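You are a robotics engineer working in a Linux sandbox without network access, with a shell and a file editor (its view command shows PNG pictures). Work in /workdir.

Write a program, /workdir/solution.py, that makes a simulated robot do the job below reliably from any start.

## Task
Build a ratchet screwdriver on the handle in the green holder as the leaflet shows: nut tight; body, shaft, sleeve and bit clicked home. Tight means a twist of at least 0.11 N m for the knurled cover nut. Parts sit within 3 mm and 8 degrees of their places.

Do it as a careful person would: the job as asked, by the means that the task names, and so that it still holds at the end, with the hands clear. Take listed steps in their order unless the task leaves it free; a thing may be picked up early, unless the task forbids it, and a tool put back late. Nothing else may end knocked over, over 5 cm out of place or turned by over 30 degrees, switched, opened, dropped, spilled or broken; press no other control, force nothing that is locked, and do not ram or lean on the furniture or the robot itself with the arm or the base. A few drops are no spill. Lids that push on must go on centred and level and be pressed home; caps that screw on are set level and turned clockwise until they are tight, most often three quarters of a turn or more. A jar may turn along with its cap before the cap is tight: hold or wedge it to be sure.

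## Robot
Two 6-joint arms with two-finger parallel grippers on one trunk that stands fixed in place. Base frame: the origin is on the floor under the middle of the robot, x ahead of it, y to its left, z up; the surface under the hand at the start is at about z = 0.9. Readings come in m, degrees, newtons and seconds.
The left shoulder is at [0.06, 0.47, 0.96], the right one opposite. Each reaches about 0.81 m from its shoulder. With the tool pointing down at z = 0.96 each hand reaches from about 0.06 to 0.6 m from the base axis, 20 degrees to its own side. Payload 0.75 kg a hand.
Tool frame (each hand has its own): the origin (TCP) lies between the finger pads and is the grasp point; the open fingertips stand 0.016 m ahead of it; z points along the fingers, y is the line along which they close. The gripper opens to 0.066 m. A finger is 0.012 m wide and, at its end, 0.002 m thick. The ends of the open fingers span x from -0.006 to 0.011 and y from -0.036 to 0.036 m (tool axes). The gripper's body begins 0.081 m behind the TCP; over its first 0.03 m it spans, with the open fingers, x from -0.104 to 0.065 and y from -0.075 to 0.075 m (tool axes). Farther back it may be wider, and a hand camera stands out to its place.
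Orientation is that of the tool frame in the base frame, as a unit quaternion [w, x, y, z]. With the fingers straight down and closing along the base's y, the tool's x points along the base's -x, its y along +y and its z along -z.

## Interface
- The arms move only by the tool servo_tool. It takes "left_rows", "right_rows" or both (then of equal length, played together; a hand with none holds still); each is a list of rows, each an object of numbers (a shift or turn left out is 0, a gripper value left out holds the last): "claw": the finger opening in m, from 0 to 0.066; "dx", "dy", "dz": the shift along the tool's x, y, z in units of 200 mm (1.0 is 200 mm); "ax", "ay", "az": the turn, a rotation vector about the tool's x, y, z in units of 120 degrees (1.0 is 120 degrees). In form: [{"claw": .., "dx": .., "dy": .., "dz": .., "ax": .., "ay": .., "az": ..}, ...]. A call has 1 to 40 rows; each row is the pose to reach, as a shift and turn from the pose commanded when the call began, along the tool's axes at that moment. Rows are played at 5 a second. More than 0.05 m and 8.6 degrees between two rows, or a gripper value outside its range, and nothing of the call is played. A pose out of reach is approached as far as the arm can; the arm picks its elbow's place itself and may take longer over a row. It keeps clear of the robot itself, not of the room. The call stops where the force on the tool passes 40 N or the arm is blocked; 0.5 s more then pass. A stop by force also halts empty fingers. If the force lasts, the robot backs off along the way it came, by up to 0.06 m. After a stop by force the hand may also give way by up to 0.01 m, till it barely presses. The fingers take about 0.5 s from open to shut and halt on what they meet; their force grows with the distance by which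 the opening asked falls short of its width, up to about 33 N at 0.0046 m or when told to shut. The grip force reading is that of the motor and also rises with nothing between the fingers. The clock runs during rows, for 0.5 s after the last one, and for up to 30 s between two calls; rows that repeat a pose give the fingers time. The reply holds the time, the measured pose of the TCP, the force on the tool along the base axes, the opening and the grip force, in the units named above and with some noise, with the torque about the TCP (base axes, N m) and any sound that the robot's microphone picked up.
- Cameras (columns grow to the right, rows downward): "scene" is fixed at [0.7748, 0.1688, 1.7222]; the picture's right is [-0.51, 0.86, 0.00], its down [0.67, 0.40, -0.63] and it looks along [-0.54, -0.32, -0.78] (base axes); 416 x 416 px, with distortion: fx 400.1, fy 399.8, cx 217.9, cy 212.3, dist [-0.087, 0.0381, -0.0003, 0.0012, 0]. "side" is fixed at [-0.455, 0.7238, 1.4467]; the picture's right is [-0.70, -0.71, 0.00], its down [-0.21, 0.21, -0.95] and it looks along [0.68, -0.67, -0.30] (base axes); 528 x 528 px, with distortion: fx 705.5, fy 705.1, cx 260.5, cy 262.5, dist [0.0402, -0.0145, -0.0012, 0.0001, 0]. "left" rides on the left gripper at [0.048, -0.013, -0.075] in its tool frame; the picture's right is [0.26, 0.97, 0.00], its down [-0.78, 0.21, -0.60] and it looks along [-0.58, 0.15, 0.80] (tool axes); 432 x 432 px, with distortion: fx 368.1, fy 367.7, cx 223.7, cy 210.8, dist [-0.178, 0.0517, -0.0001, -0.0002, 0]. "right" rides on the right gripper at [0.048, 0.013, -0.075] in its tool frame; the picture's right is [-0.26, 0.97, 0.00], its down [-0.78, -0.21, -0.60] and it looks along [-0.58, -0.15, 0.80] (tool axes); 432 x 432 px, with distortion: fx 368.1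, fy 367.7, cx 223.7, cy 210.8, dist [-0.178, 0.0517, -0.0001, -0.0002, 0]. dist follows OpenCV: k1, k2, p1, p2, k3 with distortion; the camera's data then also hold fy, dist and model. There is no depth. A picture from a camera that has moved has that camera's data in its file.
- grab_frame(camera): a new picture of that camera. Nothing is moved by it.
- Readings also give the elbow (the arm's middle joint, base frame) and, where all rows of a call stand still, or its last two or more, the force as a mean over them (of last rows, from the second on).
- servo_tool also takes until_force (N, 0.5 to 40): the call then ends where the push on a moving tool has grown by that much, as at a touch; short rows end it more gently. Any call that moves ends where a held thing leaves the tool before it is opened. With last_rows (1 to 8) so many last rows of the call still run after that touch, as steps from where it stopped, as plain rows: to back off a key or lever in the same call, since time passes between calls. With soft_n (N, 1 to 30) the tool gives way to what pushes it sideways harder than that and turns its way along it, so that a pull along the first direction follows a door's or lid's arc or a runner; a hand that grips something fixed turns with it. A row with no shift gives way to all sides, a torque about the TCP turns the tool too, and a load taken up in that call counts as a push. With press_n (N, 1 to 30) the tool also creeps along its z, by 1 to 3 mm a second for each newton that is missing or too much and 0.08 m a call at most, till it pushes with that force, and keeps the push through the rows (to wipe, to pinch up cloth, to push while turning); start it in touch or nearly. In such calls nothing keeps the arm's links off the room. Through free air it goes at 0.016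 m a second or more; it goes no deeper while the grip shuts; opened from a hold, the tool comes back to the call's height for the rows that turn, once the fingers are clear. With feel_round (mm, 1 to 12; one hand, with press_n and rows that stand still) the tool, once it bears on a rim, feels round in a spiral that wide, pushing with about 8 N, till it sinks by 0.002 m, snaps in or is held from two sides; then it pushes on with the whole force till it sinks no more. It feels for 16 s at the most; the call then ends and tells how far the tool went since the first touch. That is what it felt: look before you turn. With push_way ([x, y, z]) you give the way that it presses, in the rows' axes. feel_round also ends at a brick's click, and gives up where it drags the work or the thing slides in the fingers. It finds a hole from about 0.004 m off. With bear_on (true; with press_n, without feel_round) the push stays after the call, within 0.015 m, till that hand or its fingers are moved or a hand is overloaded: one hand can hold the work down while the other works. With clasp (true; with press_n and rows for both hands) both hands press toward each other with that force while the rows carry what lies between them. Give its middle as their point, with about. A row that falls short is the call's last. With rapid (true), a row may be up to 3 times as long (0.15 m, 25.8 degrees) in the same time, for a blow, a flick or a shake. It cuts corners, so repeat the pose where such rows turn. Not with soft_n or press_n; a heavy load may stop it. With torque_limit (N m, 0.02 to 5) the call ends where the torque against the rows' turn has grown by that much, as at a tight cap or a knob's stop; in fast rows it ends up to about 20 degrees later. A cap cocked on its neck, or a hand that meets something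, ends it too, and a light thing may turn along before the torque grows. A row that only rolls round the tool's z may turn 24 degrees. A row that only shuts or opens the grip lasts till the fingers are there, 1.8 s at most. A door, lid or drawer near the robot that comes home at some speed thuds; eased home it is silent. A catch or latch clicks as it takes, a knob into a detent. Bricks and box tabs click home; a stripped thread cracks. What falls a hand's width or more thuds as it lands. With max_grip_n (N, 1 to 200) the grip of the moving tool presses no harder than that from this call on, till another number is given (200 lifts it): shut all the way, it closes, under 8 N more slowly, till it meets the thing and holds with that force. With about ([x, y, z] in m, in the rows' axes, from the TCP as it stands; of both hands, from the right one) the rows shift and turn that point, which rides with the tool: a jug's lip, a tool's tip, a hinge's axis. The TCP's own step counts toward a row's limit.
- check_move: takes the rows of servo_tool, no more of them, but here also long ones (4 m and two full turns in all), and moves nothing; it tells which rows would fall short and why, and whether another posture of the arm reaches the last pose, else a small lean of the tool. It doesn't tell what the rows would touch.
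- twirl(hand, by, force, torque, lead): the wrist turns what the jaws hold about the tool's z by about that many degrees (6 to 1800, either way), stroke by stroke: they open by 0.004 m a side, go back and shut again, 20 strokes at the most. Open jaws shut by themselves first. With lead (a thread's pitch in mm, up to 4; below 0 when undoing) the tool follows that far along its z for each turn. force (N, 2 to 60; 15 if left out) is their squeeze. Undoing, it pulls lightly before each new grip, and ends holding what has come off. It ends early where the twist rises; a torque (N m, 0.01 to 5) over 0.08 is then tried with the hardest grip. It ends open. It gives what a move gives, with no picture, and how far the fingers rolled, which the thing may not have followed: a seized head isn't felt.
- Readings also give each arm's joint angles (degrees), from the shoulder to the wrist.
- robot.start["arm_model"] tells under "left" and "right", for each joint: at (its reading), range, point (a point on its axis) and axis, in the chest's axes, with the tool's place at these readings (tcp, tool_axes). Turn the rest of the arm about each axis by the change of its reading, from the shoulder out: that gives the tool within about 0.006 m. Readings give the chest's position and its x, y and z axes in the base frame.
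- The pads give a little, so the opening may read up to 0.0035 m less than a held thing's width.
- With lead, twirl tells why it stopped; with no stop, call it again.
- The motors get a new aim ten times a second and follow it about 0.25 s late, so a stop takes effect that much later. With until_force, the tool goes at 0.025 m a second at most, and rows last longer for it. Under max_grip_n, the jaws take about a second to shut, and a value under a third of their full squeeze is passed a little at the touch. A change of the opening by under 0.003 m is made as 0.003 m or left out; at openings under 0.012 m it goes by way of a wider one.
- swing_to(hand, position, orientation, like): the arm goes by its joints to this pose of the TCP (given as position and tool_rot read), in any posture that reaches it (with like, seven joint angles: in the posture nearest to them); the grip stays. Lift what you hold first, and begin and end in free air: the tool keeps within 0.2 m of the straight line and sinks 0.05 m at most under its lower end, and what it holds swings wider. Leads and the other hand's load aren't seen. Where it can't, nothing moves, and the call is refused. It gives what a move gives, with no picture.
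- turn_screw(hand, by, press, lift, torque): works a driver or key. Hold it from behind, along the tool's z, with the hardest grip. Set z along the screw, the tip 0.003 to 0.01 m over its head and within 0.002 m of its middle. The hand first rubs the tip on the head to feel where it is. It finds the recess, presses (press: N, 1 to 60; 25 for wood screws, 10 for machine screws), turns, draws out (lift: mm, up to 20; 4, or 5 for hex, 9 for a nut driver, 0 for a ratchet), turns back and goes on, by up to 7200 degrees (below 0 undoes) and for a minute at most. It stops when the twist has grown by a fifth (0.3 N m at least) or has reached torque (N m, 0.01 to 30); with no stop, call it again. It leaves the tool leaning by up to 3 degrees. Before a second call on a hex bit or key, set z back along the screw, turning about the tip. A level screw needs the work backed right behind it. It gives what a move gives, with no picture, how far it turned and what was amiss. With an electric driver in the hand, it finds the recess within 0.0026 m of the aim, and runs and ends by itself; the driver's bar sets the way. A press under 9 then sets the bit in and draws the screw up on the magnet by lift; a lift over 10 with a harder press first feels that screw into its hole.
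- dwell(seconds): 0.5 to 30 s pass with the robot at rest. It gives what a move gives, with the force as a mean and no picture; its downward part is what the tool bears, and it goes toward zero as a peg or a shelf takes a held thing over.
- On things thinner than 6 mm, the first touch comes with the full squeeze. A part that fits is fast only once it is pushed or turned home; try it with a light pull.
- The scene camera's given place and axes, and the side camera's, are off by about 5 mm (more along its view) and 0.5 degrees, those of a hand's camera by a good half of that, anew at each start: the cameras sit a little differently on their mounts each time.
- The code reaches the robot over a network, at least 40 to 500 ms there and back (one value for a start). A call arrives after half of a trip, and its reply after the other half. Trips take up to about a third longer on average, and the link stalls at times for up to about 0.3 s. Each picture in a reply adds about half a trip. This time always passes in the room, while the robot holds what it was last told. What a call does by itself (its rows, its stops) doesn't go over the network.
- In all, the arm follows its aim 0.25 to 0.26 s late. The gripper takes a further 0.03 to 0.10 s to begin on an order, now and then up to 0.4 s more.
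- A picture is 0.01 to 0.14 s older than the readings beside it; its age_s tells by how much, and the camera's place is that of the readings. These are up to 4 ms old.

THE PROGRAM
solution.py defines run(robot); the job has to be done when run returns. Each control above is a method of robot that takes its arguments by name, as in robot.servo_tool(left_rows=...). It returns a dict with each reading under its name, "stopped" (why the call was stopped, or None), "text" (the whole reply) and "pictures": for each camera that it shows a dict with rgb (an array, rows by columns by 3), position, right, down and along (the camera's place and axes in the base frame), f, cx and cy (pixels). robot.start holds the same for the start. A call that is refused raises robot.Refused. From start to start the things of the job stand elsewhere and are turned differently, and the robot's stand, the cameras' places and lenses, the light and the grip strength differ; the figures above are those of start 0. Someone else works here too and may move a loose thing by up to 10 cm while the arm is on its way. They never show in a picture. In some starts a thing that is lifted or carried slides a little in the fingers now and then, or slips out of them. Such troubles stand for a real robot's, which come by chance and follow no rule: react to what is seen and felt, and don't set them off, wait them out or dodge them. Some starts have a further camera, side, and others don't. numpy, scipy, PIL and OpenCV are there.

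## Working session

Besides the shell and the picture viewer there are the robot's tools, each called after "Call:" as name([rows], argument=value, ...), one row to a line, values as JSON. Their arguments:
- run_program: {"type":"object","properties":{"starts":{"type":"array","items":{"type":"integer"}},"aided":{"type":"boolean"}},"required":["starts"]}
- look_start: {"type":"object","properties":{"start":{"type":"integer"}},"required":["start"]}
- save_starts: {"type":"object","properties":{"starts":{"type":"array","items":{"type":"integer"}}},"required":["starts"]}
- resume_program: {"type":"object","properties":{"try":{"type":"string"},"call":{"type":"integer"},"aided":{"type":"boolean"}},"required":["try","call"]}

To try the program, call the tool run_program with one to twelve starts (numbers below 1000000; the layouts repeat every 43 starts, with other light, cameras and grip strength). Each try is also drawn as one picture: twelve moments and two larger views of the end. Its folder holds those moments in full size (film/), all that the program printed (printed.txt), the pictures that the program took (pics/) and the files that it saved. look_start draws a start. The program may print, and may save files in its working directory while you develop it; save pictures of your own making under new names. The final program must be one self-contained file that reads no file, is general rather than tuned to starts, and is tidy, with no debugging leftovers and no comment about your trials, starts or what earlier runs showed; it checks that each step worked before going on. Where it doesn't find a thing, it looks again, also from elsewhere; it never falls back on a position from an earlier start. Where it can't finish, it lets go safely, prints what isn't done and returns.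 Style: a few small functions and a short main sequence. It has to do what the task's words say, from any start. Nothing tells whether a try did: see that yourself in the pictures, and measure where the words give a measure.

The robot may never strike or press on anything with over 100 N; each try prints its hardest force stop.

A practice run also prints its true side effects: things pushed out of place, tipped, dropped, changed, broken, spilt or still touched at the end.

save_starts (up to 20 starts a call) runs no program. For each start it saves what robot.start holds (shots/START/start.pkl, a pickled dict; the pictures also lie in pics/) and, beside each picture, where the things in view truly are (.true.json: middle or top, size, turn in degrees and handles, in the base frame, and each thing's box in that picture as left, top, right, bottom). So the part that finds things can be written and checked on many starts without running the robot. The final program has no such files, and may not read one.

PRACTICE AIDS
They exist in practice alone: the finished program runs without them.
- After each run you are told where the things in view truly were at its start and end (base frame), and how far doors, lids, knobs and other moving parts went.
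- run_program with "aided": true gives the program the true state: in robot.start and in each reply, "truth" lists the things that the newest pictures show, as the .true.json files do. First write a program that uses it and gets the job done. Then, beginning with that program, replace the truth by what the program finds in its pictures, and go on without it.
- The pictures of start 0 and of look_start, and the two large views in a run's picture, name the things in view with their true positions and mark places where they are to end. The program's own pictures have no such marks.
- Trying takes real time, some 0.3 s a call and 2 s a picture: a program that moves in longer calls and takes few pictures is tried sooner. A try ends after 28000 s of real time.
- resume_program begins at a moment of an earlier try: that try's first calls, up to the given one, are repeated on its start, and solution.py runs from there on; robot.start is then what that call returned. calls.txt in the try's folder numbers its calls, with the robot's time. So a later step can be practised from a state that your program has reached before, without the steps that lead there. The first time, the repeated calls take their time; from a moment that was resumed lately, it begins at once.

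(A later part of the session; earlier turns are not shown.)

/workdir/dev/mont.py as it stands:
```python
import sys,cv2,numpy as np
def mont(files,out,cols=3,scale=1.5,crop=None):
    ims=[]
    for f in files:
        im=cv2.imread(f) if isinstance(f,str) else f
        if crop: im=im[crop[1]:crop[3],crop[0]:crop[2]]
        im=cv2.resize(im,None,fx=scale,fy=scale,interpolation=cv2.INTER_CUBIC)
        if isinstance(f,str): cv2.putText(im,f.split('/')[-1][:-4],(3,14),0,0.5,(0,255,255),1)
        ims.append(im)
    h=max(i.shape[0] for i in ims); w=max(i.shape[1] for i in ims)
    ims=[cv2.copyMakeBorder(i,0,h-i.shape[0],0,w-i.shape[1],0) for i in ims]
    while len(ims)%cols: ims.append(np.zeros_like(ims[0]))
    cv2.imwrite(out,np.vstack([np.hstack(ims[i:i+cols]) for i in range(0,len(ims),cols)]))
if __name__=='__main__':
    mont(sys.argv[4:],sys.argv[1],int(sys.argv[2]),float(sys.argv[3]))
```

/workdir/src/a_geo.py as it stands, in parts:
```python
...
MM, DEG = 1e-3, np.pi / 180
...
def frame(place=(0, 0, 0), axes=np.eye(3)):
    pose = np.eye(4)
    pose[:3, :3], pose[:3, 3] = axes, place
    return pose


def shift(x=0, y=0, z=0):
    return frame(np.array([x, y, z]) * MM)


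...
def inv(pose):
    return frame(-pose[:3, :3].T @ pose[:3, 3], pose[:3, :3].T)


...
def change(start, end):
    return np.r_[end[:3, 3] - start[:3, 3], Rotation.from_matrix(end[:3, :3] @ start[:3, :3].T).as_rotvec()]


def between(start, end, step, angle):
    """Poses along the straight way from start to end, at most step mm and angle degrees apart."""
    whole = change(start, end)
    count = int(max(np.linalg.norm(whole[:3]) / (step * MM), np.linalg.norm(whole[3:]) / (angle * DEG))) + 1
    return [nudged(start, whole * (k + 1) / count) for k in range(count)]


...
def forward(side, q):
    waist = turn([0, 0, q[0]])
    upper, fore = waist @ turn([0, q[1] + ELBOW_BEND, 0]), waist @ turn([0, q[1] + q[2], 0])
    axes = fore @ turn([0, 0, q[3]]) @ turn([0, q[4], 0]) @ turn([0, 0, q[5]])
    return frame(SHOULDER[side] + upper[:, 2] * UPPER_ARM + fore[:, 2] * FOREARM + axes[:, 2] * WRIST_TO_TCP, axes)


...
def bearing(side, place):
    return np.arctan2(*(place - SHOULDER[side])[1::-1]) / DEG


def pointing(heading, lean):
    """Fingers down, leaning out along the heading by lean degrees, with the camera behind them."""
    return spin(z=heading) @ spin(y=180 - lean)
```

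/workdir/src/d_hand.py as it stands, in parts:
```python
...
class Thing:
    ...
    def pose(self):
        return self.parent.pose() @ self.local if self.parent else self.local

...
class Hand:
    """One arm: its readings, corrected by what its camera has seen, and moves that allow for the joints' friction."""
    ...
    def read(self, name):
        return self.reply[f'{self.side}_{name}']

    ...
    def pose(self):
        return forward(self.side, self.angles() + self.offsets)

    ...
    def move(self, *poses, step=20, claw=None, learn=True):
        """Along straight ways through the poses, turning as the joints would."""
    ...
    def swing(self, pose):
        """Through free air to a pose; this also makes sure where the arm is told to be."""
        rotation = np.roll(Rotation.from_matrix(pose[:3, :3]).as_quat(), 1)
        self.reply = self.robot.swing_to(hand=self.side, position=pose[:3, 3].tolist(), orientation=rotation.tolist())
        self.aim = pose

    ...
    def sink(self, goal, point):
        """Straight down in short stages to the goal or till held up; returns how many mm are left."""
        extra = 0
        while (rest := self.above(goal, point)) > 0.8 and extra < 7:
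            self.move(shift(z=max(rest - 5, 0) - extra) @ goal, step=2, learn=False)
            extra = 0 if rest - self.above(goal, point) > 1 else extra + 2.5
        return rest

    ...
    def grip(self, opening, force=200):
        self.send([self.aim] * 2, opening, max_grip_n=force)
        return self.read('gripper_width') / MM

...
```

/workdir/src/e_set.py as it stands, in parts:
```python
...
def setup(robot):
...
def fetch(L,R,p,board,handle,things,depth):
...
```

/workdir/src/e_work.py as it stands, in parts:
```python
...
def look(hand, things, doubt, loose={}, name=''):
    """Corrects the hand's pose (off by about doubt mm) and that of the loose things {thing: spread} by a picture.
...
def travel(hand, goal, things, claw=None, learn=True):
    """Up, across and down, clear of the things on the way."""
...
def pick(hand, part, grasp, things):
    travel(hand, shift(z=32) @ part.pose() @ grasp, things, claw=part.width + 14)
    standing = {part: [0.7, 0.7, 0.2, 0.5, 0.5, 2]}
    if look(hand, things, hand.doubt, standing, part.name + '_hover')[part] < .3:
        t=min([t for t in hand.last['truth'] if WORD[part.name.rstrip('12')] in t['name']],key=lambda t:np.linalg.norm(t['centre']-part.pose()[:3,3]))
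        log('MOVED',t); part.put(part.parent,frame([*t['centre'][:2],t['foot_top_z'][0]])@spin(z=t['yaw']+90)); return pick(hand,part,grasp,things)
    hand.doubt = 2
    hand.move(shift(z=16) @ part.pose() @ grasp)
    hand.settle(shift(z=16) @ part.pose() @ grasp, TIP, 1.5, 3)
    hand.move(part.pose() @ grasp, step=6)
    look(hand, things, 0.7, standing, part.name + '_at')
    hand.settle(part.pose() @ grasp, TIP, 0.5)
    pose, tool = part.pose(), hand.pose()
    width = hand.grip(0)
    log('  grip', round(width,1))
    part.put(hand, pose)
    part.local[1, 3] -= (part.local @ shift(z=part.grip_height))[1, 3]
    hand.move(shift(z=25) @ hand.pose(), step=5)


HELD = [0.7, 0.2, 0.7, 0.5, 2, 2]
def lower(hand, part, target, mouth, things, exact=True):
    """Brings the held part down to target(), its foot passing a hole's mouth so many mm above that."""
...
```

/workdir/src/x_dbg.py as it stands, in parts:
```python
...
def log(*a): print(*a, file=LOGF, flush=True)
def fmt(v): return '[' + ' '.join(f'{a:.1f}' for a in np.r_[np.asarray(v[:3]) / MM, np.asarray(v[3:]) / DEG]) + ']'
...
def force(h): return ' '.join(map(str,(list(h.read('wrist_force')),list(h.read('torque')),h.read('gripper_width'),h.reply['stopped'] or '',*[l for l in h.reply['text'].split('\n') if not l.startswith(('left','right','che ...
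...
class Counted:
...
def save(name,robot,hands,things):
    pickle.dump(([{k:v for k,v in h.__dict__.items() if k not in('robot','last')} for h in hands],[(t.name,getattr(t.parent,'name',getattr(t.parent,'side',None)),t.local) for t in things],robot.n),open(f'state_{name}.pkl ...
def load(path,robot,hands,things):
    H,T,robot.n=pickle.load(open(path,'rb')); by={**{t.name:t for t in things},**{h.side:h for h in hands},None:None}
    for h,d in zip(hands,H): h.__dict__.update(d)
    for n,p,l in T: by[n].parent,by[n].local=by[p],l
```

```bash
cd /workdir/src; cat e_set.py e15.py x_dbg.py mk.sh
```

```text
#        board seat, assembly z, symmetry, grip height, width, grip step, mouth
SPEC={'body':((30,100,-20),(0,0,-20),180,32,30.6,15,20),'bush':((-30,110,0),(0,0,4),30,6,14,15,20),'pawl1':((-30,65,-9),(0,10,4),180,16,5,180,20),'pawl2':((-30,20,-9),(0,-10,4),180,16,5,180,20),
 'gear':((30,40,-9),(0,0,7),60,22,11.1,15,15),'collar':((30,-58,0),(0,0,3.1),360,3,38,15,20),'nut':((30,-116,0),(0,0,16.1),30,5,38.8,15,8),'shaft':((30,-10,-12),(0,0,26),60,62,10.6,15,12),
 'magnet':((-30,-25,-4),(0,0,88),30,7,5.9,15,12),'sleeve':((-30,-70,0),(0,0,86),60,18,15,15,14)}
def setup(robot):
    T={t['name']:t for t in robot.start['truth']}
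    b=T['beige parts board']; board=Thing('board',board_shape(),None,frame([*b['centre'][:2],.925])@spin(z=b['yaw']+90))
    P={}
    for n,s in SPEC.items():
        p=P[n]=Thing(n,SHAPES[n.rstrip('12')],board,shift(*s[0])); p.height=dict(body=44,bush=12,pawl=27,gear=31,collar=13,nut=18,shaft=74,magnet=14,sleeve=30)[n.rstrip('12')]; p.seat=shift(z=107)@shift(*s[1]); p.symmetry,p.grip_height,p.width,p.grip_step,p.mouth=s[2:]
    holder=Thing('holder',holder_shape(),None,frame([*T['bare screwdriver handle']['centre'][:2],.9])); handle=Thing('handle',handle_shape(),holder,shift(z=8))
    L,R=Hand(robot,'left'),Hand(robot,'right'); calibrate(L); calibrate(R)
    return board,P,holder,handle,L,R
def rest(h): return frame([.3,.42 if h.side=='left' else -.42,1.15])@pointing(0,0)
def park(h,things): travel(h,rest(h),things,learn=False)
def turns(pose,step): return [pose@spin(z=a) for a in range(0,360,step)]
def desc(h,grasp,pose): return (joints(h.side,pose@grasp)/DEG).round(0)
def fetch(L,R,p,board,handle,things,depth):
    goals=turns(handle.pose()@p.seat@shift(z=depth),p.symmetry)
    cost,grasp,src,tgt=plan(R,p,[p.pose()],goals,things); log(p.name,'direct',round(cost),desc(R,grasp,src),desc(R,grasp,tgt))
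    if cost>60:
        stand=shift(-30,-115,-8) if p.name=='shaft' else shift(-24,-129,0)
        cost,grasp,src,tgt=plan(R,p,turns(board.pose()@stand,30),goals,things); log('  from stand',round(cost),desc(R,grasp,src),desc(R,grasp,tgt))
        c2,g2,s2,t2=plan(L,p,[p.pose()],turns(src,p.symmetry),things); log('  left',round(c2),desc(L,g2,s2),desc(L,g2,t2))
        park(R,things); pick(L,p,g2,things)
        lower(L,p,lambda:t2,-stand[2,3]/MM,things,p.name=='shaft')
        if p.name=='shaft': L.sink(shift(z=-6)@t2@inv(p.local),p.local)
        if p.name=='shaft': log('  down',fmt(change(t2,p.pose())),force(L))
        release(L,p,board); p.local[2,3]=stand[2,3]; p.local[:3,:3]=spin(z=yaw(p.local))[:3,:3]
        look(L,things,1,{p:[.7,.7,.5,1,1,2]},p.name+'_staged')
        park(L,things)
        cost,grasp,src,tgt=plan(R,p,[p.pose()],goals,things); log('  again',round(cost),desc(R,grasp,src),desc(R,grasp,tgt))
    pick(R,p,grasp,things)
    return inv(handle.pose())@tgt@shift(z=-depth)

def fit_part(L,R,p,board,handle,things,depth):
    n=p.name; seat=fetch(L,R,p,board,handle,things,depth); tgt=lambda:handle.pose()@seat
    lower(R,p,tgt,p.mouth,things)
    R.sink(shift(y=np.sign(seat[1,3].round(3))*.8)@tgt()@shift(z=depth)@inv(p.local),p.local); log('  down',fmt(change(tgt(),p.pose())),force(R))
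    release(R,p,handle); p.local=seat
    look(R,things,1,{p:[.4,.4,3,.7,.7,2]},n+'_left')
    if n in('body','shaft','sleeve'):
        push_home(R,p,21 if n=='body' else 0,things); p.local=seat; look(R,things,1,{p:[.4,.4,3,.7,.7,2]},n+'_pushed')
def run(robot):
    robot=Counted(robot)
    board,P,holder,handle,L,R=setup(robot); things=[board,holder,handle]+list(P.values())
    L.swing(rest(L)); R.swing(rest(R))
    travel(R,frame(handle.pose()[:3,3]+[0,0,.167])@pointing(bearing('right',handle.pose()[:3,3]),10),things); look(R,things,4,{},'handle'); R.doubt=2
    for n,depth in (('body',1),('bush',16),('pawl1',7),('pawl2',7),('gear',4),('collar',0)):
        fit_part(L,R,P[n],board,handle,things,depth)
    p=P['nut']; seat=fetch(L,R,p,board,handle,things,6); tgt=lambda:handle.pose()@seat
    lower(R,p,tgt,p.mouth,things); log(R.sink(tgt()@inv(p.local),p.local),fmt(change(tgt(),p.pose())),force(R)); look(R,things,.7,{p:HELD},'nut_on')
    log(CNT); save('nut',robot,(L,R),things)
    pickle.dump(SHOTS,open('shots.pkl','wb')); pickle.dump(DRV,open('drv.pkl','wb'))


import pickle, os
LOGF = open('log.txt', 'w')
np.set_printoptions(suppress=True, linewidth=200)
def log(*a): print(*a, file=LOGF, flush=True)
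def fmt(v): return '[' + ' '.join(f'{a:.1f}' for a in np.r_[np.asarray(v[:3]) / MM, np.asarray(v[3:]) / DEG]) + ']'
def draw(pic, shapes, name, scale=2):
    im = cv2.resize((255 * (pic.rgb[..., ::-1] / 255.) ** .75).astype(np.uint8), None, fx=scale, fy=scale, interpolation=cv2.INTER_CUBIC)
    for p in pic.outline(shapes, 3)[2]: cv2.circle(im, tuple(np.round(((p + .5) * scale - .5) * 16).astype(int)), 11, (0, 0, 255), -1, cv2.LINE_AA, 4)
    cv2.imwrite(name + '.jpg', im)
N=[0]; SHOTS=[]; WORD={'body':'ratchet body','bush':'bush','pawl':'pawl','gear':'gear','collar':'collar','nut':'cover nut','shaft':'shaft','magnet':'magnet','sleeve':'sleeve','bit':'head bit'}
def tru(r,name):
    w=WORD.get(name.split('_')[0].rstrip('12'),name)
    return ' | '.join(f"{t['centre'][:2]} y{t['yaw']:.0f} t{t['tilt']} z{t['foot_top_z']}" for t in r.get('truth',[]) if w in t['name'])
def trace(h,pic,scene,things,loose,x,sd,o,m,name):
    N[0]+=1; draw(pic,scene,f'{N[0]:03d}{name}')
    SHOTS.append((name,h.side,h.last['pictures'][h.side],[(t.name,s[1]) for t,s in zip(things,scene)],h.mount,h.read('gripper_width')))
    log('   look',N[0],name,fmt(x[:6]),'all %.2f'%m.mean(),*[f'{t.name}:{m[o==things.index(t)].mean():.2f}/{(o==things.index(t)).sum()} '+fmt(x[6+6*k:12+6*k]) for k,t in enumerate(loose) if (o==things.index(t)).any() and t.name!='handle'],'H',*[fmt(change(shift(z=8),t.local)) for t in things if t.name=='handle'],'TRUE',tru(h.last,name))
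def force(h): return ' '.join(map(str,(list(h.read('wrist_force')),list(h.read('torque')),h.read('gripper_width'),h.reply['stopped'] or '',*[l for l in h.reply['text'].split('\n') if not l.startswith(('left','right','chest','clock'))])))
REC=[]; DRV=[]; CNT=[]
_send=Hand.send
def _rec(self,aims,claw=None,**o):
    q0=self.angles(); _send(self,aims,claw,**o)
    REC.append((self.side,q0,joints(self.side,self.aim),self.angles(),np.r_[self.read('wrist_force'),self.read('torque')],self.read('gripper_width'),self.reply['clock']))
Hand.send=_rec

class Counted:
    def __init__(s,r): s.r=r; s.n=0; s.start=r.start; s.Refused=r.Refused
    def __getattr__(s,k):
        def f(**a): s.n+=1; return getattr(s.r,k)(**a)
        return f
def save(name,robot,hands,things):
    pickle.dump(([{k:v for k,v in h.__dict__.items() if k not in('robot','last')} for h in hands],[(t.name,getattr(t.parent,'name',getattr(t.parent,'side',None)),t.local) for t in things],robot.n),open(f'state_{name}.pkl','wb')); log('SAVED',name,'call',robot.n)
def load(path,robot,hands,things):
    H,T,robot.n=pickle.load(open(path,'rb')); by={**{t.name:t for t in things},**{h.side:h for h in hands},None:None}
    for h,d in zip(hands,H): h.__dict__.update(d)
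    for n,p,l in T: by[n].parent,by[n].local=by[p],l
cd /workdir/src; cat a_geo.py b_vis.py c_mod.py d_hand.py x_dbg.py "$@" > ../solution.py; python -c "import ast;ast.parse(open('../solution.py').read())"
```

```bash
cd /workdir; python dev/mont.py v/a.png 3 0.7 runs/017_start3/005body_near.jpg runs/017_start3/006body_staged.jpg runs/017_start3/007body_hover.jpg; ls runs/017_start3 | grep -v jpg; head -60 runs/017_start3/calls.txt | cut -c1-150
```

```text
calls.txt
film
film.png
log.txt
pics
printed.txt
solution.py
1 1.6 s swing_to
2 3.6 s swing_to
3 8.0 s servo_tool
4 8.1 s grab_frame
5 12.9 s servo_tool
6 17.5 s servo_tool
7 17.5 s grab_frame
8 19.2 s servo_tool
9 21.0 s servo_tool
10 21.1 s grab_frame
11 23.0 s servo_tool
12 24.8 s servo_tool
13 26.0 s servo_tool
14 28.4 s servo_tool
15 33.5 s servo_tool
16 33.6 s grab_frame
17 35.2 s servo_tool
18 35.3 s grab_frame
19 37.2 s servo_tool
20 39.0 s servo_tool
21 40.8 s servo_tool
22 42.4 s servo_tool
23 44.5 s servo_tool
24 44.6 s grab_frame
25 51.4 s servo_tool
26 57.6 s servo_tool
27 57.7 s grab_frame
28 62.7 s servo_tool
29 62.8 s grab_frame
30 65.2 s servo_tool
31 65.3 s grab_frame
32 67.8 s servo_tool
33 67.8 s grab_frame
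34 70.3 s servo_tool
35 70.3 s grab_frame
36 72.8 s servo_tool
37 72.9 s grab_frame
38 75.3 s servo_tool
39 75.4 s grab_frame
40 77.9 s servo_tool
41 77.9 s grab_frame
42 80.4 s servo_tool
43 80.5 s grab_frame
44 83.1 s servo_tool
45 83.2 s grab_frame
46 85.6 s servo_tool
47 85.7 s grab_frame
48 88.1 s servo_tool
49 88.2 s grab_frame
50 90.9 s servo_tool
51 90.9 s grab_frame
52 93.4 s servo_tool
53 93.4 s grab_frame
54 95.9 s servo_tool
55 96.0 s grab_frame
56 98.4 s servo_tool
57 98.5 s grab_frame
58 101.0 s servo_tool
59 101.0 s grab_frame
60 103.6 s servo_tool
```

View /workdir/start0/pics/000_scene.png

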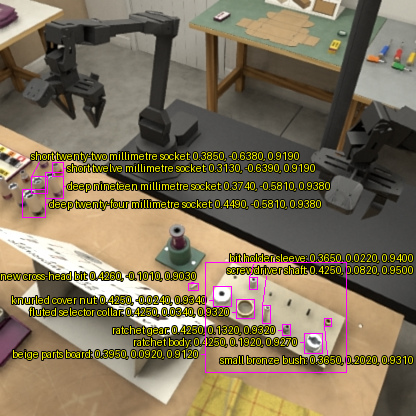

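View /workdir/v/a.png

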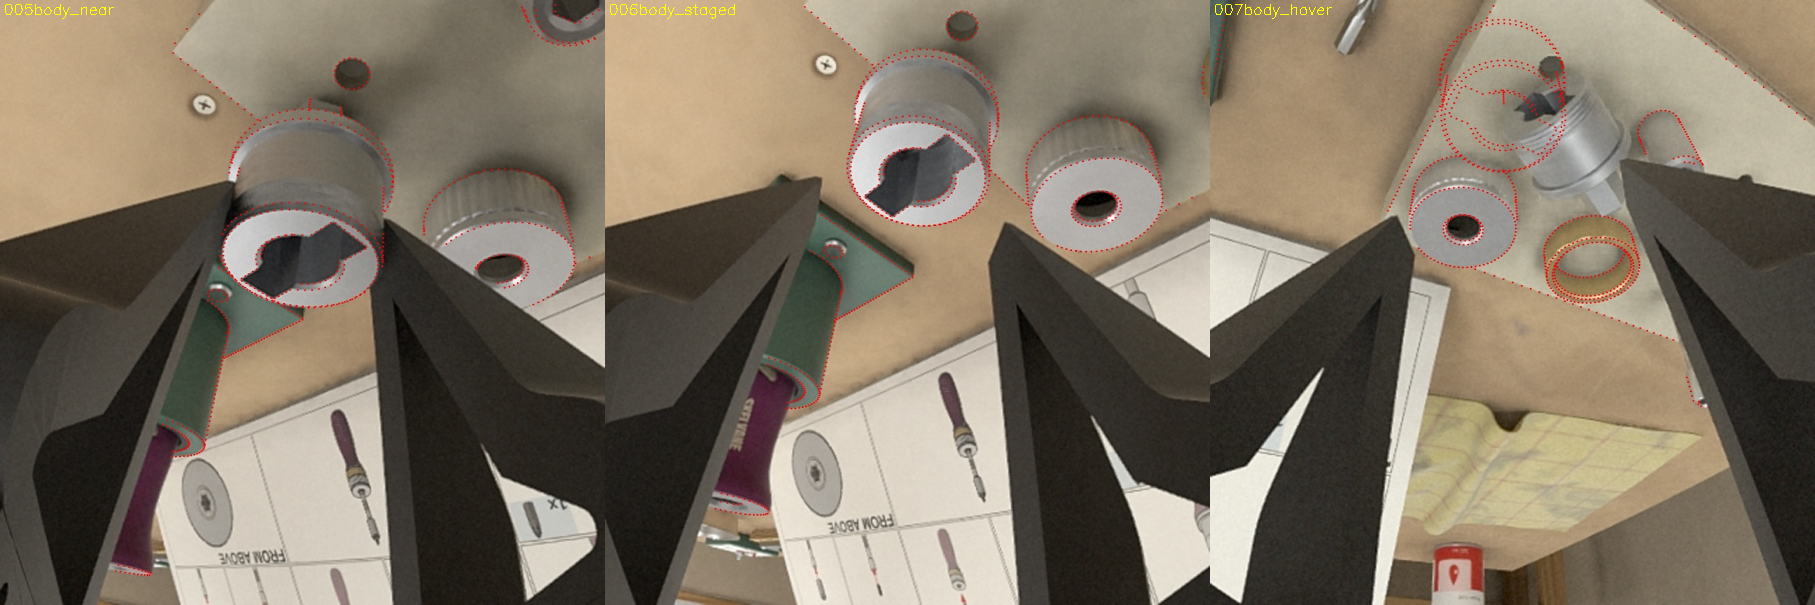

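View /workdir/runs/017_start3/film.png

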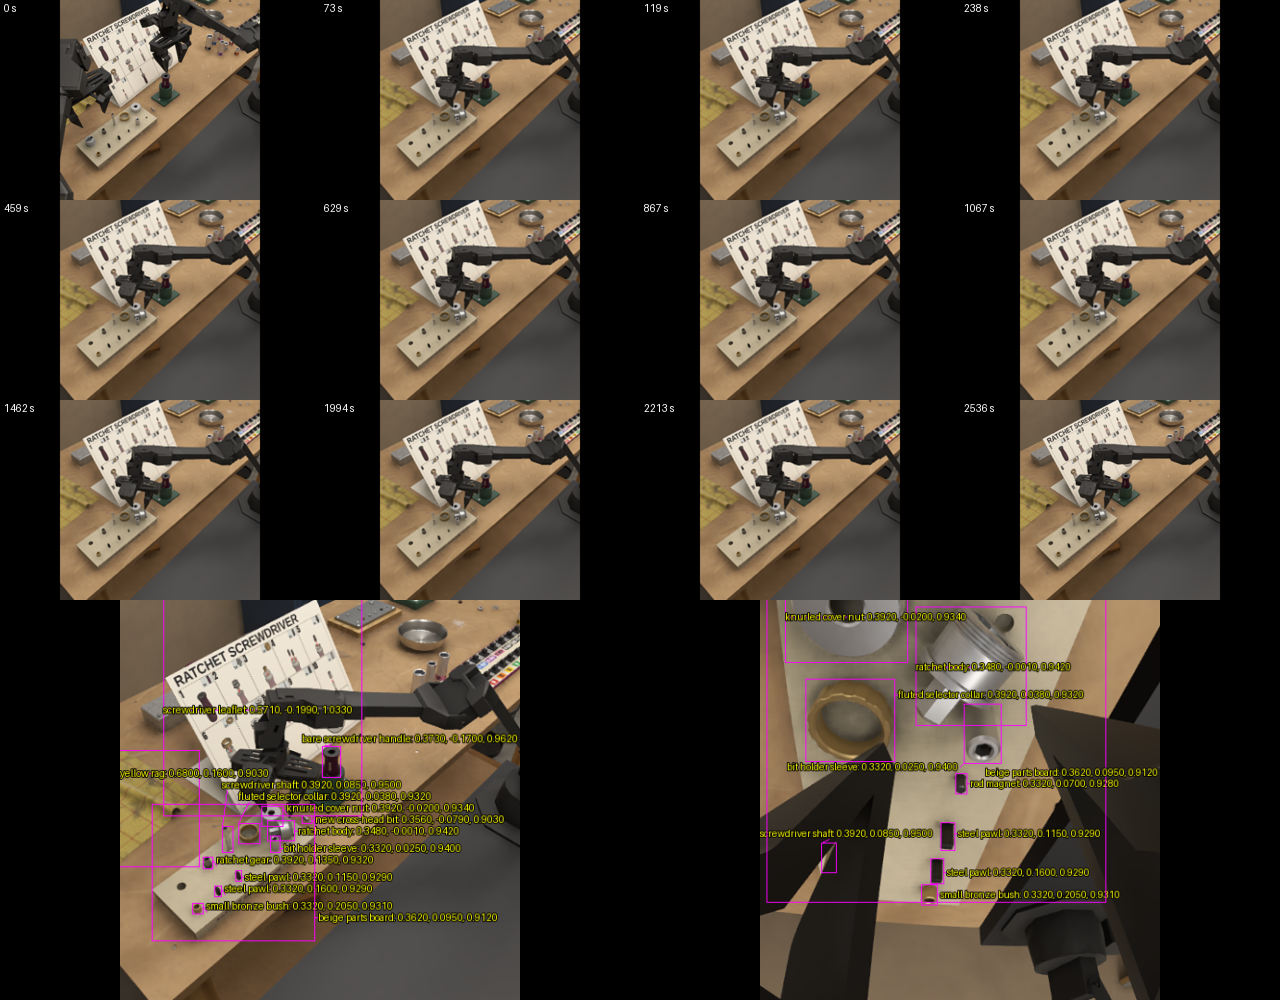

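```bash
cd /workdir; tail -15 runs/017_start3/printed.txt | cut -c1-400; echo ----; tail -15 runs/016_start3/printed.txt | cut -c1-400; cat > solution.py <<'E'
import cv2
def run(robot):
    for k in range(3):
        r=robot.grab_frame(camera='scene')
        print(r['clock'],r['left_position'],r['right_position'],[t for t in r['truth'] if 'body' in t['name']])
        robot.dwell(seconds=2)
E
```

```text
    for chunk in iterable:
                 ^^^^^^^^
    yield from _iterencode_dict(o, _current_indent_level)
    yield from chunks
    yield from chunks
    yield from chunks
    yield _floatstr(value)
          ~~~~~~~~~^^^^^^^
RecursionError: maximum recursion depth exceeded
----
    n=p.name; seat=fetch(L,R,p,board,handle,things,depth); tgt=lambda:handle.pose()@seat
                   ~~~~~^^^^^^^^^^^^^^^^^^^^^^^^^^^^^^^^^
  File "solution.py", line 724, in fetch
    lower(L,p,lambda:t2,-stand[2,3]/MM,things,p.name=='shaft')
    ~~~~~^^^^^^^^^^^^^^^^^^^^^^^^^^^^^^^^^^^^^^^^^^^^^^^^^^^^^
  File "solution.py", line 672, in lower
    hand.move(tool(mouth + 5))
    ~~~~~~~~~^^^^^^^^^^^^^^^^^
  File "solution.py", line 415, in move
    self.drive(way, claw, learn)
    ~~~~~~~~~~^^^^^^^^^^^^^^^^^^
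  File "solution.py", line 399, in drive
    assert abs(self.angles() - goals[-1]).max() < 6 * DEG
           ^^^^^^^^^^^^^^^^^^^^^^^^^^^^^^^^^^^^^^^^^^^^^^
AssertionError
```

Call:
resume_program(try="017_start3", call=25, aided=true)

```text
start 3: the program crashed; ended at 51 s after 1 calls; force stops 0; side effects: none; picture: runs/018_start3/film.png
truly, at the start (base frame, m): small bronze bush middle [0.332, 0.205, 0.931], turned -90.0 degrees; steel pawl middle [0.332, 0.16, 0.929], turned -90.0 degrees; steel pawl middle [0.332, 0.115, 0.929], turned -90.0 degrees; ratchet gear middle [0.392, 0.136, 0.932], turned -90.0 degrees; fluted selector collar middle [0.392, 0.038, 0.932], turned -90.0 degrees; rod magnet middle [0.332, 0.07, 0.928], turned -90.0 degrees; ratchet body middle [0.392, 0.196, 0.927], turned -90.0 degrees; knurled cover nut middle [0.392, -0.02, 0.934], turned -90.0 degrees; screwdriver shaft middle [0.392, 0.086, 0.95], turned -90.0 degrees; bit holder sleeve middle [0.332, 0.025, 0.94], turned -90.0 degrees; new cross-head bit middle [0.356, -0.079, 0.903], turned -97.0 degrees; bare screwdriver handle middle [0.373, -0.17, 0.962], turned -90.0 degrees; beige parts board middle [0.362, 0.095, 0.912], turned -90.0 degrees; screwdriver leaflet middle [0.571, -0.199, 1.033], turned -86.0 degrees
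truly, at the end (base frame, m): small bronze bush middle [0.332, 0.205, 0.931], turned -90.0 degrees; steel pawl middle [0.332, 0.16, 0.929], turned -90.0 degrees; steel pawl middle [0.332, 0.115, 0.929], turned -90.0 degrees; ratchet gear middle [0.392, 0.135, 0.932], turned -90.0 degrees; fluted selector collar middle [0.392, 0.038, 0.932], turned -90.0 degrees; rod magnet middle [0.332, 0.07, 0.928], turned -90.0 degrees; ratchet body middle [0.337, -0.034, 0.947], turned -90.0 degrees; knurled cover nut middle [0.392, -0.02, 0.934], turned -90.0 degrees; screwdriver shaft middle [0.392, 0.085, 0.95], turned -90.0 degrees; bit holder sleeve middle [0.332, 0.025, 0.94], turned -90.0 degrees; new cross-head bit middle [0.356, -0.079, 0.903], turned -97.0 degrees; deep nineteen millimetre socket middle [0.374, -0.581, 0.938], turned -99.0 degrees; deep twenty-four millimetre socket middle [0.449, -0.581, 0.938], turned -79.0 degrees; short twelve millimetre socket middle [0.313, -0.639, 0.919], turned -96.0 degrees; bare screwdriver handle middle [0.373, -0.17, 0.962], turned -90.0 degrees; short twenty-two millimetre socket middle [0.385, -0.638, 0.919], turned -98.0 degrees
Traceback (most recent call last):
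  File "solution.py", line 5, in run
    print(r['clock'],r['left_position'],r['right_position'],[t for t in r['truth'] if 'body' in t['name']])
          ~^^^^^^^^^
KeyError: 'clock'
```

```bash
cd /workdir; cat > solution.py <<'E'
import cv2
def run(robot):
    for k in range(4):
        r=robot.grab_frame(camera='scene')
        print(r.keys(),[t for t in r['truth'] if 'body' in t['name']])
        robot.dwell(seconds=4)
E
```

```text
(no output)
```

Call:
resume_program(try="017_start3", call=25, aided=true)

```text
start 3: the program ran to its end; ended at 70 s after 8 calls; force stops 0; side effects: none; picture: runs/019_start3/film.png
truly, at the start (base frame, m): small bronze bush middle [0.332, 0.205, 0.931], turned -90.0 degrees; steel pawl middle [0.332, 0.16, 0.929], turned -90.0 degrees; steel pawl middle [0.332, 0.115, 0.929], turned -90.0 degrees; ratchet gear middle [0.392, 0.136, 0.932], turned -90.0 degrees; fluted selector collar middle [0.392, 0.038, 0.932], turned -90.0 degrees; rod magnet middle [0.332, 0.07, 0.928], turned -90.0 degrees; ratchet body middle [0.392, 0.196, 0.927], turned -90.0 degrees; knurled cover nut middle [0.392, -0.02, 0.934], turned -90.0 degrees; screwdriver shaft middle [0.392, 0.086, 0.95], turned -90.0 degrees; bit holder sleeve middle [0.332, 0.025, 0.94], turned -90.0 degrees; new cross-head bit middle [0.356, -0.079, 0.903], turned -97.0 degrees; bare screwdriver handle middle [0.373, -0.17, 0.962], turned -90.0 degrees; beige parts board middle [0.362, 0.095, 0.912], turned -90.0 degrees; screwdriver leaflet middle [0.571, -0.199, 1.033], turned -86.0 degrees
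truly, at the end (base frame, m): small bronze bush middle [0.332, 0.205, 0.931], turned -90.0 degrees; steel pawl middle [0.332, 0.16, 0.929], turned -90.0 degrees; steel pawl middle [0.332, 0.115, 0.929], turned -90.0 degrees; ratchet gear middle [0.392, 0.135, 0.932], turned -90.0 degrees; fluted selector collar middle [0.392, 0.038, 0.932], turned -90.0 degrees; rod magnet middle [0.332, 0.07, 0.928], turned -90.0 degrees; ratchet body middle [0.337, -0.034, 0.947], turned -90.0 degrees; knurled cover nut middle [0.392, -0.02, 0.934], turned -90.0 degrees; screwdriver shaft middle [0.392, 0.085, 0.95], turned -90.0 degrees; bit holder sleeve middle [0.332, 0.025, 0.94], turned -90.0 degrees; new cross-head bit middle [0.356, -0.079, 0.903], turned -97.0 degrees; deep nineteen millimetre socket middle [0.374, -0.581, 0.938], turned -99.0 degrees; deep twenty-four millimetre socket middle [0.449, -0.581, 0.938], turned -79.0 degrees; short twelve millimetre socket middle [0.313, -0.639, 0.919], turned -96.0 degrees; bare screwdriver handle middle [0.373, -0.17, 0.962], turned -90.0 degrees; short twenty-two millimetre socket middle [0.385, -0.638, 0.919], turned -98.0 degrees
dict_keys(['stopped', 'text', 'taken', 'truth', 'pictures']) [{'name': 'ratchet body', 'centre': [0.337, -0.034, 0.947], 'size': [0.035, 0.035, 0.044], 'yaw': -90.0, 'tilt': 0, 'foot_top_z': [0.925, 0.969]}]
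dict_keys(['stopped', 'text', 'taken', 'truth', 'pictures']) [{'name': 'ratchet body', 'centre': [0.337, -0.034, 0.947], 'size': [0.035, 0.035, 0.044], 'yaw': -90.0, 'tilt': 0, 'foot_top_z': [0.925, 0.969]}]
dict_keys(['stopped', 'text', 'taken', 'truth', 'pictures']) [{'name': 'ratchet body', 'centre': [0.337, -0.034, 0.947], 'size': [0.035, 0.035, 0.044], 'yaw': -90.0, 'tilt': 0, 'foot_top_z': [0.925, 0.969]}]
dict_keys(['stopped', 'text', 'taken', 'truth', 'pictures']) [{'name': 'ratchet body', 'centre': [0.337, -0.034, 0.947], 'size': [0.035, 0.035, 0.044], 'yaw': -90.0, 'tilt': 0, 'foot_top_z': [0.925, 0.969]}]
```

Call:
resume_program(try="017_start3", call=26, aided=true)

```text
start 3: the program ran to its end; ended at 76 s after 8 calls; force stops 0; side effects: none; picture: runs/020_start3/film.png
truly, at the start (base frame, m): small bronze bush middle [0.332, 0.205, 0.931], turned -90.0 degrees; steel pawl middle [0.332, 0.16, 0.929], turned -90.0 degrees; steel pawl middle [0.332, 0.115, 0.929], turned -90.0 degrees; ratchet gear middle [0.392, 0.136, 0.932], turned -90.0 degrees; fluted selector collar middle [0.392, 0.038, 0.932], turned -90.0 degrees; rod magnet middle [0.332, 0.07, 0.928], turned -90.0 degrees; ratchet body middle [0.392, 0.196, 0.927], turned -90.0 degrees; knurled cover nut middle [0.392, -0.02, 0.934], turned -90.0 degrees; screwdriver shaft middle [0.392, 0.086, 0.95], turned -90.0 degrees; bit holder sleeve middle [0.332, 0.025, 0.94], turned -90.0 degrees; new cross-head bit middle [0.356, -0.079, 0.903], turned -97.0 degrees; bare screwdriver handle middle [0.373, -0.17, 0.962], turned -90.0 degrees; beige parts board middle [0.362, 0.095, 0.912], turned -90.0 degrees; screwdriver leaflet middle [0.571, -0.199,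 1.033], turned -86.0 degrees
truly, at the end (base frame, m): small bronze bush middle [0.332, 0.205, 0.931], turned -90.0 degrees; steel pawl middle [0.332, 0.16, 0.929], turned -90.0 degrees; steel pawl middle [0.332, 0.115, 0.929], turned -90.0 degrees; ratchet gear middle [0.392, 0.135, 0.932], turned -90.0 degrees; fluted selector collar middle [0.392, 0.038, 0.932], turned -90.0 degrees; rod magnet middle [0.332, 0.07, 0.928], turned -90.0 degrees; ratchet body middle [0.348, -0.001, 0.942], turned -18.0 degrees; knurled cover nut middle [0.392, -0.02, 0.934], turned -90.0 degrees; screwdriver shaft middle [0.392, 0.085, 0.95], turned -90.0 degrees; bit holder sleeve middle [0.332, 0.025, 0.94], turned -90.0 degrees; new cross-head bit middle [0.356, -0.079, 0.903], turned -97.0 degrees; bare screwdriver handle middle [0.373, -0.17, 0.962], turned -90.0 degrees; beige parts board middle [0.362, 0.095, 0.912], turned -90.0 degrees; screwdriver leaflet middle [0.571, -0.199, 1.033], turned -86.0 degrees; yellow rag middle [0.68, 0.16, 0.903], its own corners [[0.535, 0.265, 0.902], [0.57, 0.028, 0.904], [0.823, 0.057, 0.901], [0.791, 0.301, 0.903]], 95% lying open
dict_keys(['stopped', 'text', 'taken', 'truth', 'pictures']) [{'name': 'ratchet body', 'centre': [0.348, -0.001, 0.942], 'size': [0.035, 0.035, 0.044], 'yaw': -18.0, 'tilt': 95, 'foot_top_z': [0.916, 0.968]}]
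dict_keys(['stopped', 'text', 'taken', 'truth', 'pictures']) [{'name': 'ratchet body', 'centre': [0.348, -0.001, 0.942], 'size': [0.035, 0.035, 0.044], 'yaw': -18.0, 'tilt': 95, 'foot_top_z': [0.916, 0.968]}]
dict_keys(['stopped', 'text', 'taken', 'truth', 'pictures']) [{'name': 'ratchet body', 'centre': [0.348, -0.001, 0.942], 'size': [0.035, 0.035, 0.044], 'yaw': -18.0, 'tilt': 95, 'foot_top_z': [0.916, 0.968]}]
dict_keys(['stopped', 'text', 'taken', 'truth', 'pictures']) [{'name': 'ratchet body', 'centre': [0.348, -0.001, 0.942], 'size': [0.035, 0.035, 0.044], 'yaw': -18.0, 'tilt': 95, 'foot_top_z': [0.916, 0.968]}]
```

```bash
cd /workdir/src; cat > e16.py <<'E'
def run(robot):
    R=Hand(robot,'right'); R.swing(frame([.3,-.42,1.15])@pointing(0,0))
    goal=forward('right',np.array([59,26,71,-3,73,14.])*DEG); goal=shift(z=12)@goal
    up=frame([*goal[:2,3],1.07],goal[:3,:3])
    a=R.pose()
    way=between(a,up,40,20)+between(up,goal,20,20)
    for p in way:
        R.move(p,claw=45)
        r=robot.grab_frame(camera='scene')
        print(R.read('position'),[(t['centre'],t['yaw'],t['tilt']) for t in r['truth'] if 'body' in t['name']])
E
sh mk.sh e_work.py e16.py
```

```text
(no output)
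```

Call:
resume_program(try="017_start3", call=25, aided=true)

```text
start 3: the program ran to its end; ended at 78 s after 31 calls; force stops 0; side effects: none; picture: runs/021_start3/film.png
truly, at the start (base frame, m): small bronze bush middle [0.332, 0.205, 0.931], turned -90.0 degrees; steel pawl middle [0.332, 0.16, 0.929], turned -90.0 degrees; steel pawl middle [0.332, 0.115, 0.929], turned -90.0 degrees; ratchet gear middle [0.392, 0.136, 0.932], turned -90.0 degrees; fluted selector collar middle [0.392, 0.038, 0.932], turned -90.0 degrees; rod magnet middle [0.332, 0.07, 0.928], turned -90.0 degrees; ratchet body middle [0.392, 0.196, 0.927], turned -90.0 degrees; knurled cover nut middle [0.392, -0.02, 0.934], turned -90.0 degrees; screwdriver shaft middle [0.392, 0.086, 0.95], turned -90.0 degrees; bit holder sleeve middle [0.332, 0.025, 0.94], turned -90.0 degrees; new cross-head bit middle [0.356, -0.079, 0.903], turned -97.0 degrees; bare screwdriver handle middle [0.373, -0.17, 0.962], turned -90.0 degrees; beige parts board middle [0.362, 0.095, 0.912], turned -90.0 degrees; screwdriver leaflet middle [0.571, -0.199, 1.033], turned -86.0 degrees
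truly, at the end (base frame, m): small bronze bush middle [0.332, 0.205, 0.931], turned -90.0 degrees; steel pawl middle [0.332, 0.16, 0.929], turned -90.0 degrees; steel pawl middle [0.332, 0.115, 0.929], turned -90.0 degrees; ratchet gear middle [0.392, 0.135, 0.932], turned -90.0 degrees; fluted selector collar middle [0.392, 0.038, 0.932], turned -90.0 degrees; rod magnet middle [0.332, 0.07, 0.928], turned -90.0 degrees; ratchet body middle [0.348, -0.001, 0.942], turned -18.0 degrees; knurled cover nut middle [0.392, -0.02, 0.934], turned -90.0 degrees; screwdriver shaft middle [0.392, 0.085, 0.95], turned -90.0 degrees; bit holder sleeve middle [0.332, 0.025, 0.94], turned -90.0 degrees; new cross-head bit middle [0.356, -0.079, 0.903], turned -97.0 degrees; bare screwdriver handle middle [0.373, -0.17, 0.962], turned -90.0 degrees; beige parts board middle [0.362, 0.095, 0.912], turned -90.0 degrees; screwdriver leaflet middle [0.571, -0.199, 1.033], turned -86.0 degrees; yellow rag middle [0.68, 0.16, 0.903], its own corners [[0.535, 0.265, 0.902], [0.57, 0.028, 0.904], [0.823, 0.057, 0.901], [0.791, 0.301, 0.903]], 95% lying open
[0.3029, -0.3805, 1.1428] [([0.337, -0.034, 0.947], -90.0, 0)]
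[0.3062, -0.3425, 1.1354] [([0.337, -0.034, 0.947], -90.0, 0)]
[0.3108, -0.304, 1.1257] [([0.337, -0.034, 0.947], -90.0, 0)]
[0.3139, -0.2646, 1.1179] [([0.337, -0.034, 0.947], -90.0, 0)]
[0.3192, -0.2252, 1.1106] [([0.337, -0.034, 0.947], -90.0, 0)]
[0.3227, -0.1872, 1.1004] [([0.337, -0.034, 0.947], -90.0, 0)]
[0.3246, -0.1491, 1.0934] [([0.337, -0.034, 0.947], -90.0, 0)]
[0.3301, -0.1101, 1.0848] [([0.337, -0.034, 0.947], -90.0, 0)]
[0.3324, -0.0715, 1.0783] [([0.337, -0.034, 0.947], -90.0, 0)]
[0.3342, -0.0322, 1.0695] [([0.337, -0.034, 0.947], -90.0, 0)]
[0.3355, -0.0304, 1.0474] [([0.337, -0.034, 0.947], -90.0, 0)]
[0.3356, -0.0314, 1.034] [([0.337, -0.034, 0.947], -90.0, 0)]
[0.3351, -0.0316, 1.0163] [([0.348, -0.001, 0.942], -18.0, 95)]
[0.3356, -0.0317, 1.0004] [([0.348, -0.001, 0.942], -18.0, 95)]
[0.3348, -0.0306, 0.9814] [([0.348, -0.001, 0.942], -18.0, 95)]
```

```bash
cd /workdir; tail -3 runs/015_start3/calls.txt; tail -12 runs/015_start3/log.txt | cut -c1-220; cd src; python - <<'E'
import re
s=open('e_work.py').read()
a=s.index("    if look(hand, things, hand.doubt, standing, part.name + '_hover')")
b=s.index("    hand.doubt = 2\n    hand.move(shift(z=16)")
s=s[:a]+"    assert look(hand, things, hand.doubt, standing, part.name + '_hover')[part] > .3\n"+s[b:]
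open('e_work.py','w').write(s)
E
cat > e17.py <<'E'
def resumed(robot,done):
    st=pickle.load(open('/workdir/shots/3/start.pkl','rb'))
    r=robot.dwell(seconds=.5); robot.start={**st,**r,'pictures':st['pictures']}
    robot.start['truth']=[{'name':'beige parts board','centre':[.362,.0953,.912],'yaw':-90},{'name':'bare screwdriver handle','centre':[.373,-.17,.96]}]
    board,P,holder,handle,L,R=setup(robot); things=[board,holder,handle]+list(P.values())
    for n in done: P[n].parent,P[n].local=handle,P[n].seat
    return board,P,holder,handle,L,R,things
def run(robot):
    robot=Counted(robot)
    board,P,holder,handle,L,R,things=resumed(robot,['body','bush','pawl1','pawl2','gear','collar'])
    R.swing(shift(z=60)@R.pose()); R.grip(66)
    travel(R,frame(handle.pose()[:3,3]+[0,0,.187])@pointing(bearing('right',handle.pose()[:3,3]),10),things); look(R,things,4,{},'handle'); R.doubt=2
    p=P['nut']; seat=fetch(L,R,p,board,handle,things,6); tgt=lambda:handle.pose()@seat
    lower(R,p,tgt,14,things); log(R.sink(tgt()@inv(p.local),p.local),fmt(change(tgt(),p.pose())),force(R)); look(R,things,.7,{p:HELD},'nut_on')
    log(CNT); save('nut',robot,(L,R),things)
E
sh mk.sh e_work.py e_set.py e17.py; ls /workdir/shots/3
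```

```text
310 576.9 s servo_tool
311 579.1 s servo_tool
312 579.2 s grab_frame
   look 53 gear_left [-0.7 -0.9 0.3 0.1 0.0 -0.0] all 0.53 gear:0.65/72 [-0.1 0.1 -1.1 -0.3 0.1 0.1] TRUE [0.375, -0.167] y-89 t2 z[1.022, 1.054]
collar direct 21 [59. 36. 62. -7. 58. 16.] [ 43.  -2. 100.   1.  57.  -2.]
   look 54 collar_hover [-1.3 3.4 -2.2 -0.7 0.7 -0.2] all 0.66 collar:0.63/300 [-0.0 -0.1 0.0 -0.0 0.2 0.0] TRUE [0.392, 0.038] y-90 t0 z[0.925, 0.938]
   look 55 collar_at [-0.1 0.4 -0.1 -0.2 0.2 -0.1] all 0.61 collar:0.63/286 [0.0 0.1 -0.1 -0.0 -0.3 0.0] TRUE [0.392, 0.038] y-90 t0 z[0.925, 0.938]
  grip 37.7
   look 56 collar_over [0.1 -3.1 -2.5 0.6 -1.0 0.6] all 0.62 collar:0.65/260 [1.0 0.0 1.1 -0.1 2.6 0.5] TRUE [0.375, -0.172] y-92 t2 z[1.053, 1.068]
   look 57 collar_near [0.2 0.4 0.1 0.0 -0.0 0.1] all 0.61 collar:0.68/260 [0.0 0.0 0.0 0.0 -0.0 -0.0] TRUE [0.374, -0.168] y-92 t1 z[1.046, 1.06]
  entered [-0.3 0.5 -1.5 -0.8 0.8 0.1] [2.6, 2.4, -0.2] [-0.09, 0.14, 0.01] 0.0376 
  down [-0.6 -0.3 -0.2 -0.0 0.0 -0.2] [1.1, 1.7, -2.0] [0.07, 0.03, 0.0] 0.0376 
   look 58 collar_left [-0.2 -0.6 0.2 -0.0 -0.2 0.2] all 0.56 collar:0.51/176 [-0.4 -0.1 -0.1 -0.4 0.4 -0.0] TRUE [0.375, -0.167] y-92 t2 z[1.019, 1.033]
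[0, 5, 0, 6, 3, 1, 0, 1, 0, 2, 1, 0, 1, 2, 5, 9, 0, 13, 1, 4, 2, 1, 6, 1, 7, 15, 1, 0, 3]
SAVED nut call 312
pics
start.pkl
```

Call:
resume_program(try="015_start3", call=312, aided=true)

```text
start 3: the program ran to its end; ended at 672 s after 55 calls; force stops 0; side effects: rs collar is still touched; rs nut is still touched; picture: runs/022_start3/film.png
truly, at the start (base frame, m): small bronze bush middle [0.332, 0.205, 0.931], turned -90.0 degrees; steel pawl middle [0.332, 0.16, 0.929], turned -90.0 degrees; steel pawl middle [0.332, 0.115, 0.929], turned -90.0 degrees; ratchet gear middle [0.392, 0.136, 0.932], turned -90.0 degrees; fluted selector collar middle [0.392, 0.038, 0.932], turned -90.0 degrees; rod magnet middle [0.332, 0.07, 0.928], turned -90.0 degrees; ratchet body middle [0.392, 0.196, 0.927], turned -90.0 degrees; knurled cover nut middle [0.392, -0.02, 0.934], turned -90.0 degrees; screwdriver shaft middle [0.392, 0.086, 0.95], turned -90.0 degrees; bit holder sleeve middle [0.332, 0.025, 0.94], turned -90.0 degrees; new cross-head bit middle [0.356, -0.079, 0.903], turned -97.0 degrees; bare screwdriver handle middle [0.373, -0.17, 0.962], turned -90.0 degrees; beige parts board middle [0.362, 0.095, 0.912], turned -90.0 degrees; screwdriver leaflet middle [0.571, -0.199, 1.033], turned -86.0 degrees
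truly, at the end (base frame, m): small bronze bush middle [0.375, -0.167, 1.025], turned -126.0 degrees; steel pawl middle [0.375, -0.157, 1.033], turned 90.0 degrees; steel pawl middle [0.376, -0.177, 1.033], turned 90.0 degrees; ratchet gear middle [0.376, -0.167, 1.038], turned -91.0 degrees; fluted selector collar middle [0.375, -0.167, 1.026], turned -92.0 degrees; rod magnet middle [0.332, 0.07, 0.928], turned -90.0 degrees; ratchet body middle [0.375, -0.168, 1.017], turned -90.0 degrees; knurled cover nut middle [0.384, -0.164, 1.046], turned -122.0 degrees; screwdriver shaft middle [0.392, 0.086, 0.95], turned -90.0 degrees; bit holder sleeve middle [0.333, 0.025, 0.94], turned -90.0 degrees; new cross-head bit middle [0.356, -0.079, 0.903], turned -97.0 degrees; bare screwdriver handle middle [0.373, -0.17, 0.962], turned -90.0 degrees; screwdriver leaflet middle [0.571, -0.199, 1.033], turned -86.0 degrees; beige parts board middle [0.362, 0.096, 0.912], turned -90.0 degrees; deep nineteen millimetre socket middle [0.374, -0.581, 0.938], turned -99.0 degrees; deep twenty-four millimetre socket middle [0.449, -0.581, 0.938], turned -79.0 degrees
```

```bash
cd /workdir; ls runs/022_start3; head -40 runs/022_start3/log.txt | cut -c1-250
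```

```text
001handle.jpg
002nut_hover.jpg
003nut_at.jpg
004nut_over.jpg
005nut_near.jpg
006nut_on.jpg
calls.txt
film
film.png
log.txt
pics
printed.txt
solution.py
state_nut.pkl
   look 1 handle [-4.4 -3.2 7.8 1.4 1.5 1.5] all 0.52 H [0.0 0.0 0.0 0.0 0.0 0.0] TRUE [0.373, -0.17] y-90 t2 z[0.907, 1.016]
nut direct 9 [53. 32. 66.  2. 67. -8.] [46.  6. 84. -4. 77. 16.]
   look 2 nut_hover [-3.4 -1.1 0.0 -0.2 0.2 -0.4] all 0.63 nut:0.69/185 [0.1 0.2 -0.1 0.0 0.1 -0.0] H [0.0 0.2 0.0 -0.9 0.6 0.2] TRUE [0.392, -0.02] y-90 t0 z[0.925, 0.943]
   look 3 nut_at [-0.6 0.2 -0.1 -0.0 0.0 0.0] all 0.66 nut:0.73/200 [0.0 -0.1 -0.0 -0.2 0.1 -0.0] H [0.0 0.2 0.0 -0.9 0.6 0.2] TRUE [0.392, -0.02] y-90 t0 z[0.925, 0.943]
      settle 19 [-0.3 0.4 -2.6 -0.1 0.1 0.5]
  grip 37.9
   look 4 nut_over [-0.3 1.5 2.2 -0.1 -1.1 0.4] all 0.27 nut:0.15/187 [0.2 -0.2 -1.3 0.2 2.7 -0.9] H [0.0 0.2 0.0 -0.9 0.6 0.2] TRUE [0.381, -0.165] y-123 t3 z[1.06, 1.081]
   look 5 nut_near [0.2 0.5 -0.1 -0.1 0.1 -0.1] all 0.25 nut:0.12/188 [-0.0 -0.0 0.0 0.0 -0.1 -0.2] H [0.1 0.3 -0.0 -1.6 1.3 0.4] TRUE [0.383, -0.166] y-124 t4 z[1.048, 1.07]
      settle 13 [0.2 -0.2 0.9 -0.0 -0.2 0.2]
  entered [0.2 0.8 -9.4 -0.9 1.1 -0.2] [1.2, 0.5, 1.9] [-0.07, 0.08, 0.0] 0.0377 
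2.278667071573537 [1.0 2.1 2.3 0.8 -0.6 -0.1] [0.5, -0.2, 10.2] [0.17, -0.06, -0.03] 0.0377 
   look 6 nut_on [-0.1 0.6 0.9 -0.2 0.1 -0.1] all 0.28 nut:0.17/176 [0.0 0.3 -0.1 -0.0 1.7 0.5] H [0.1 0.4 -0.0 -2.0 1.4 0.4] TRUE [0.384, -0.164] y-122 t23 z[1.027, 1.064]
[0, 19, 13]
SAVED nut call 55
```

```bash
cd /workdir; python dev/mont.py v/a.png 3 0.7 runs/022_start3/00*.jpg
```

```text
(no output)
```

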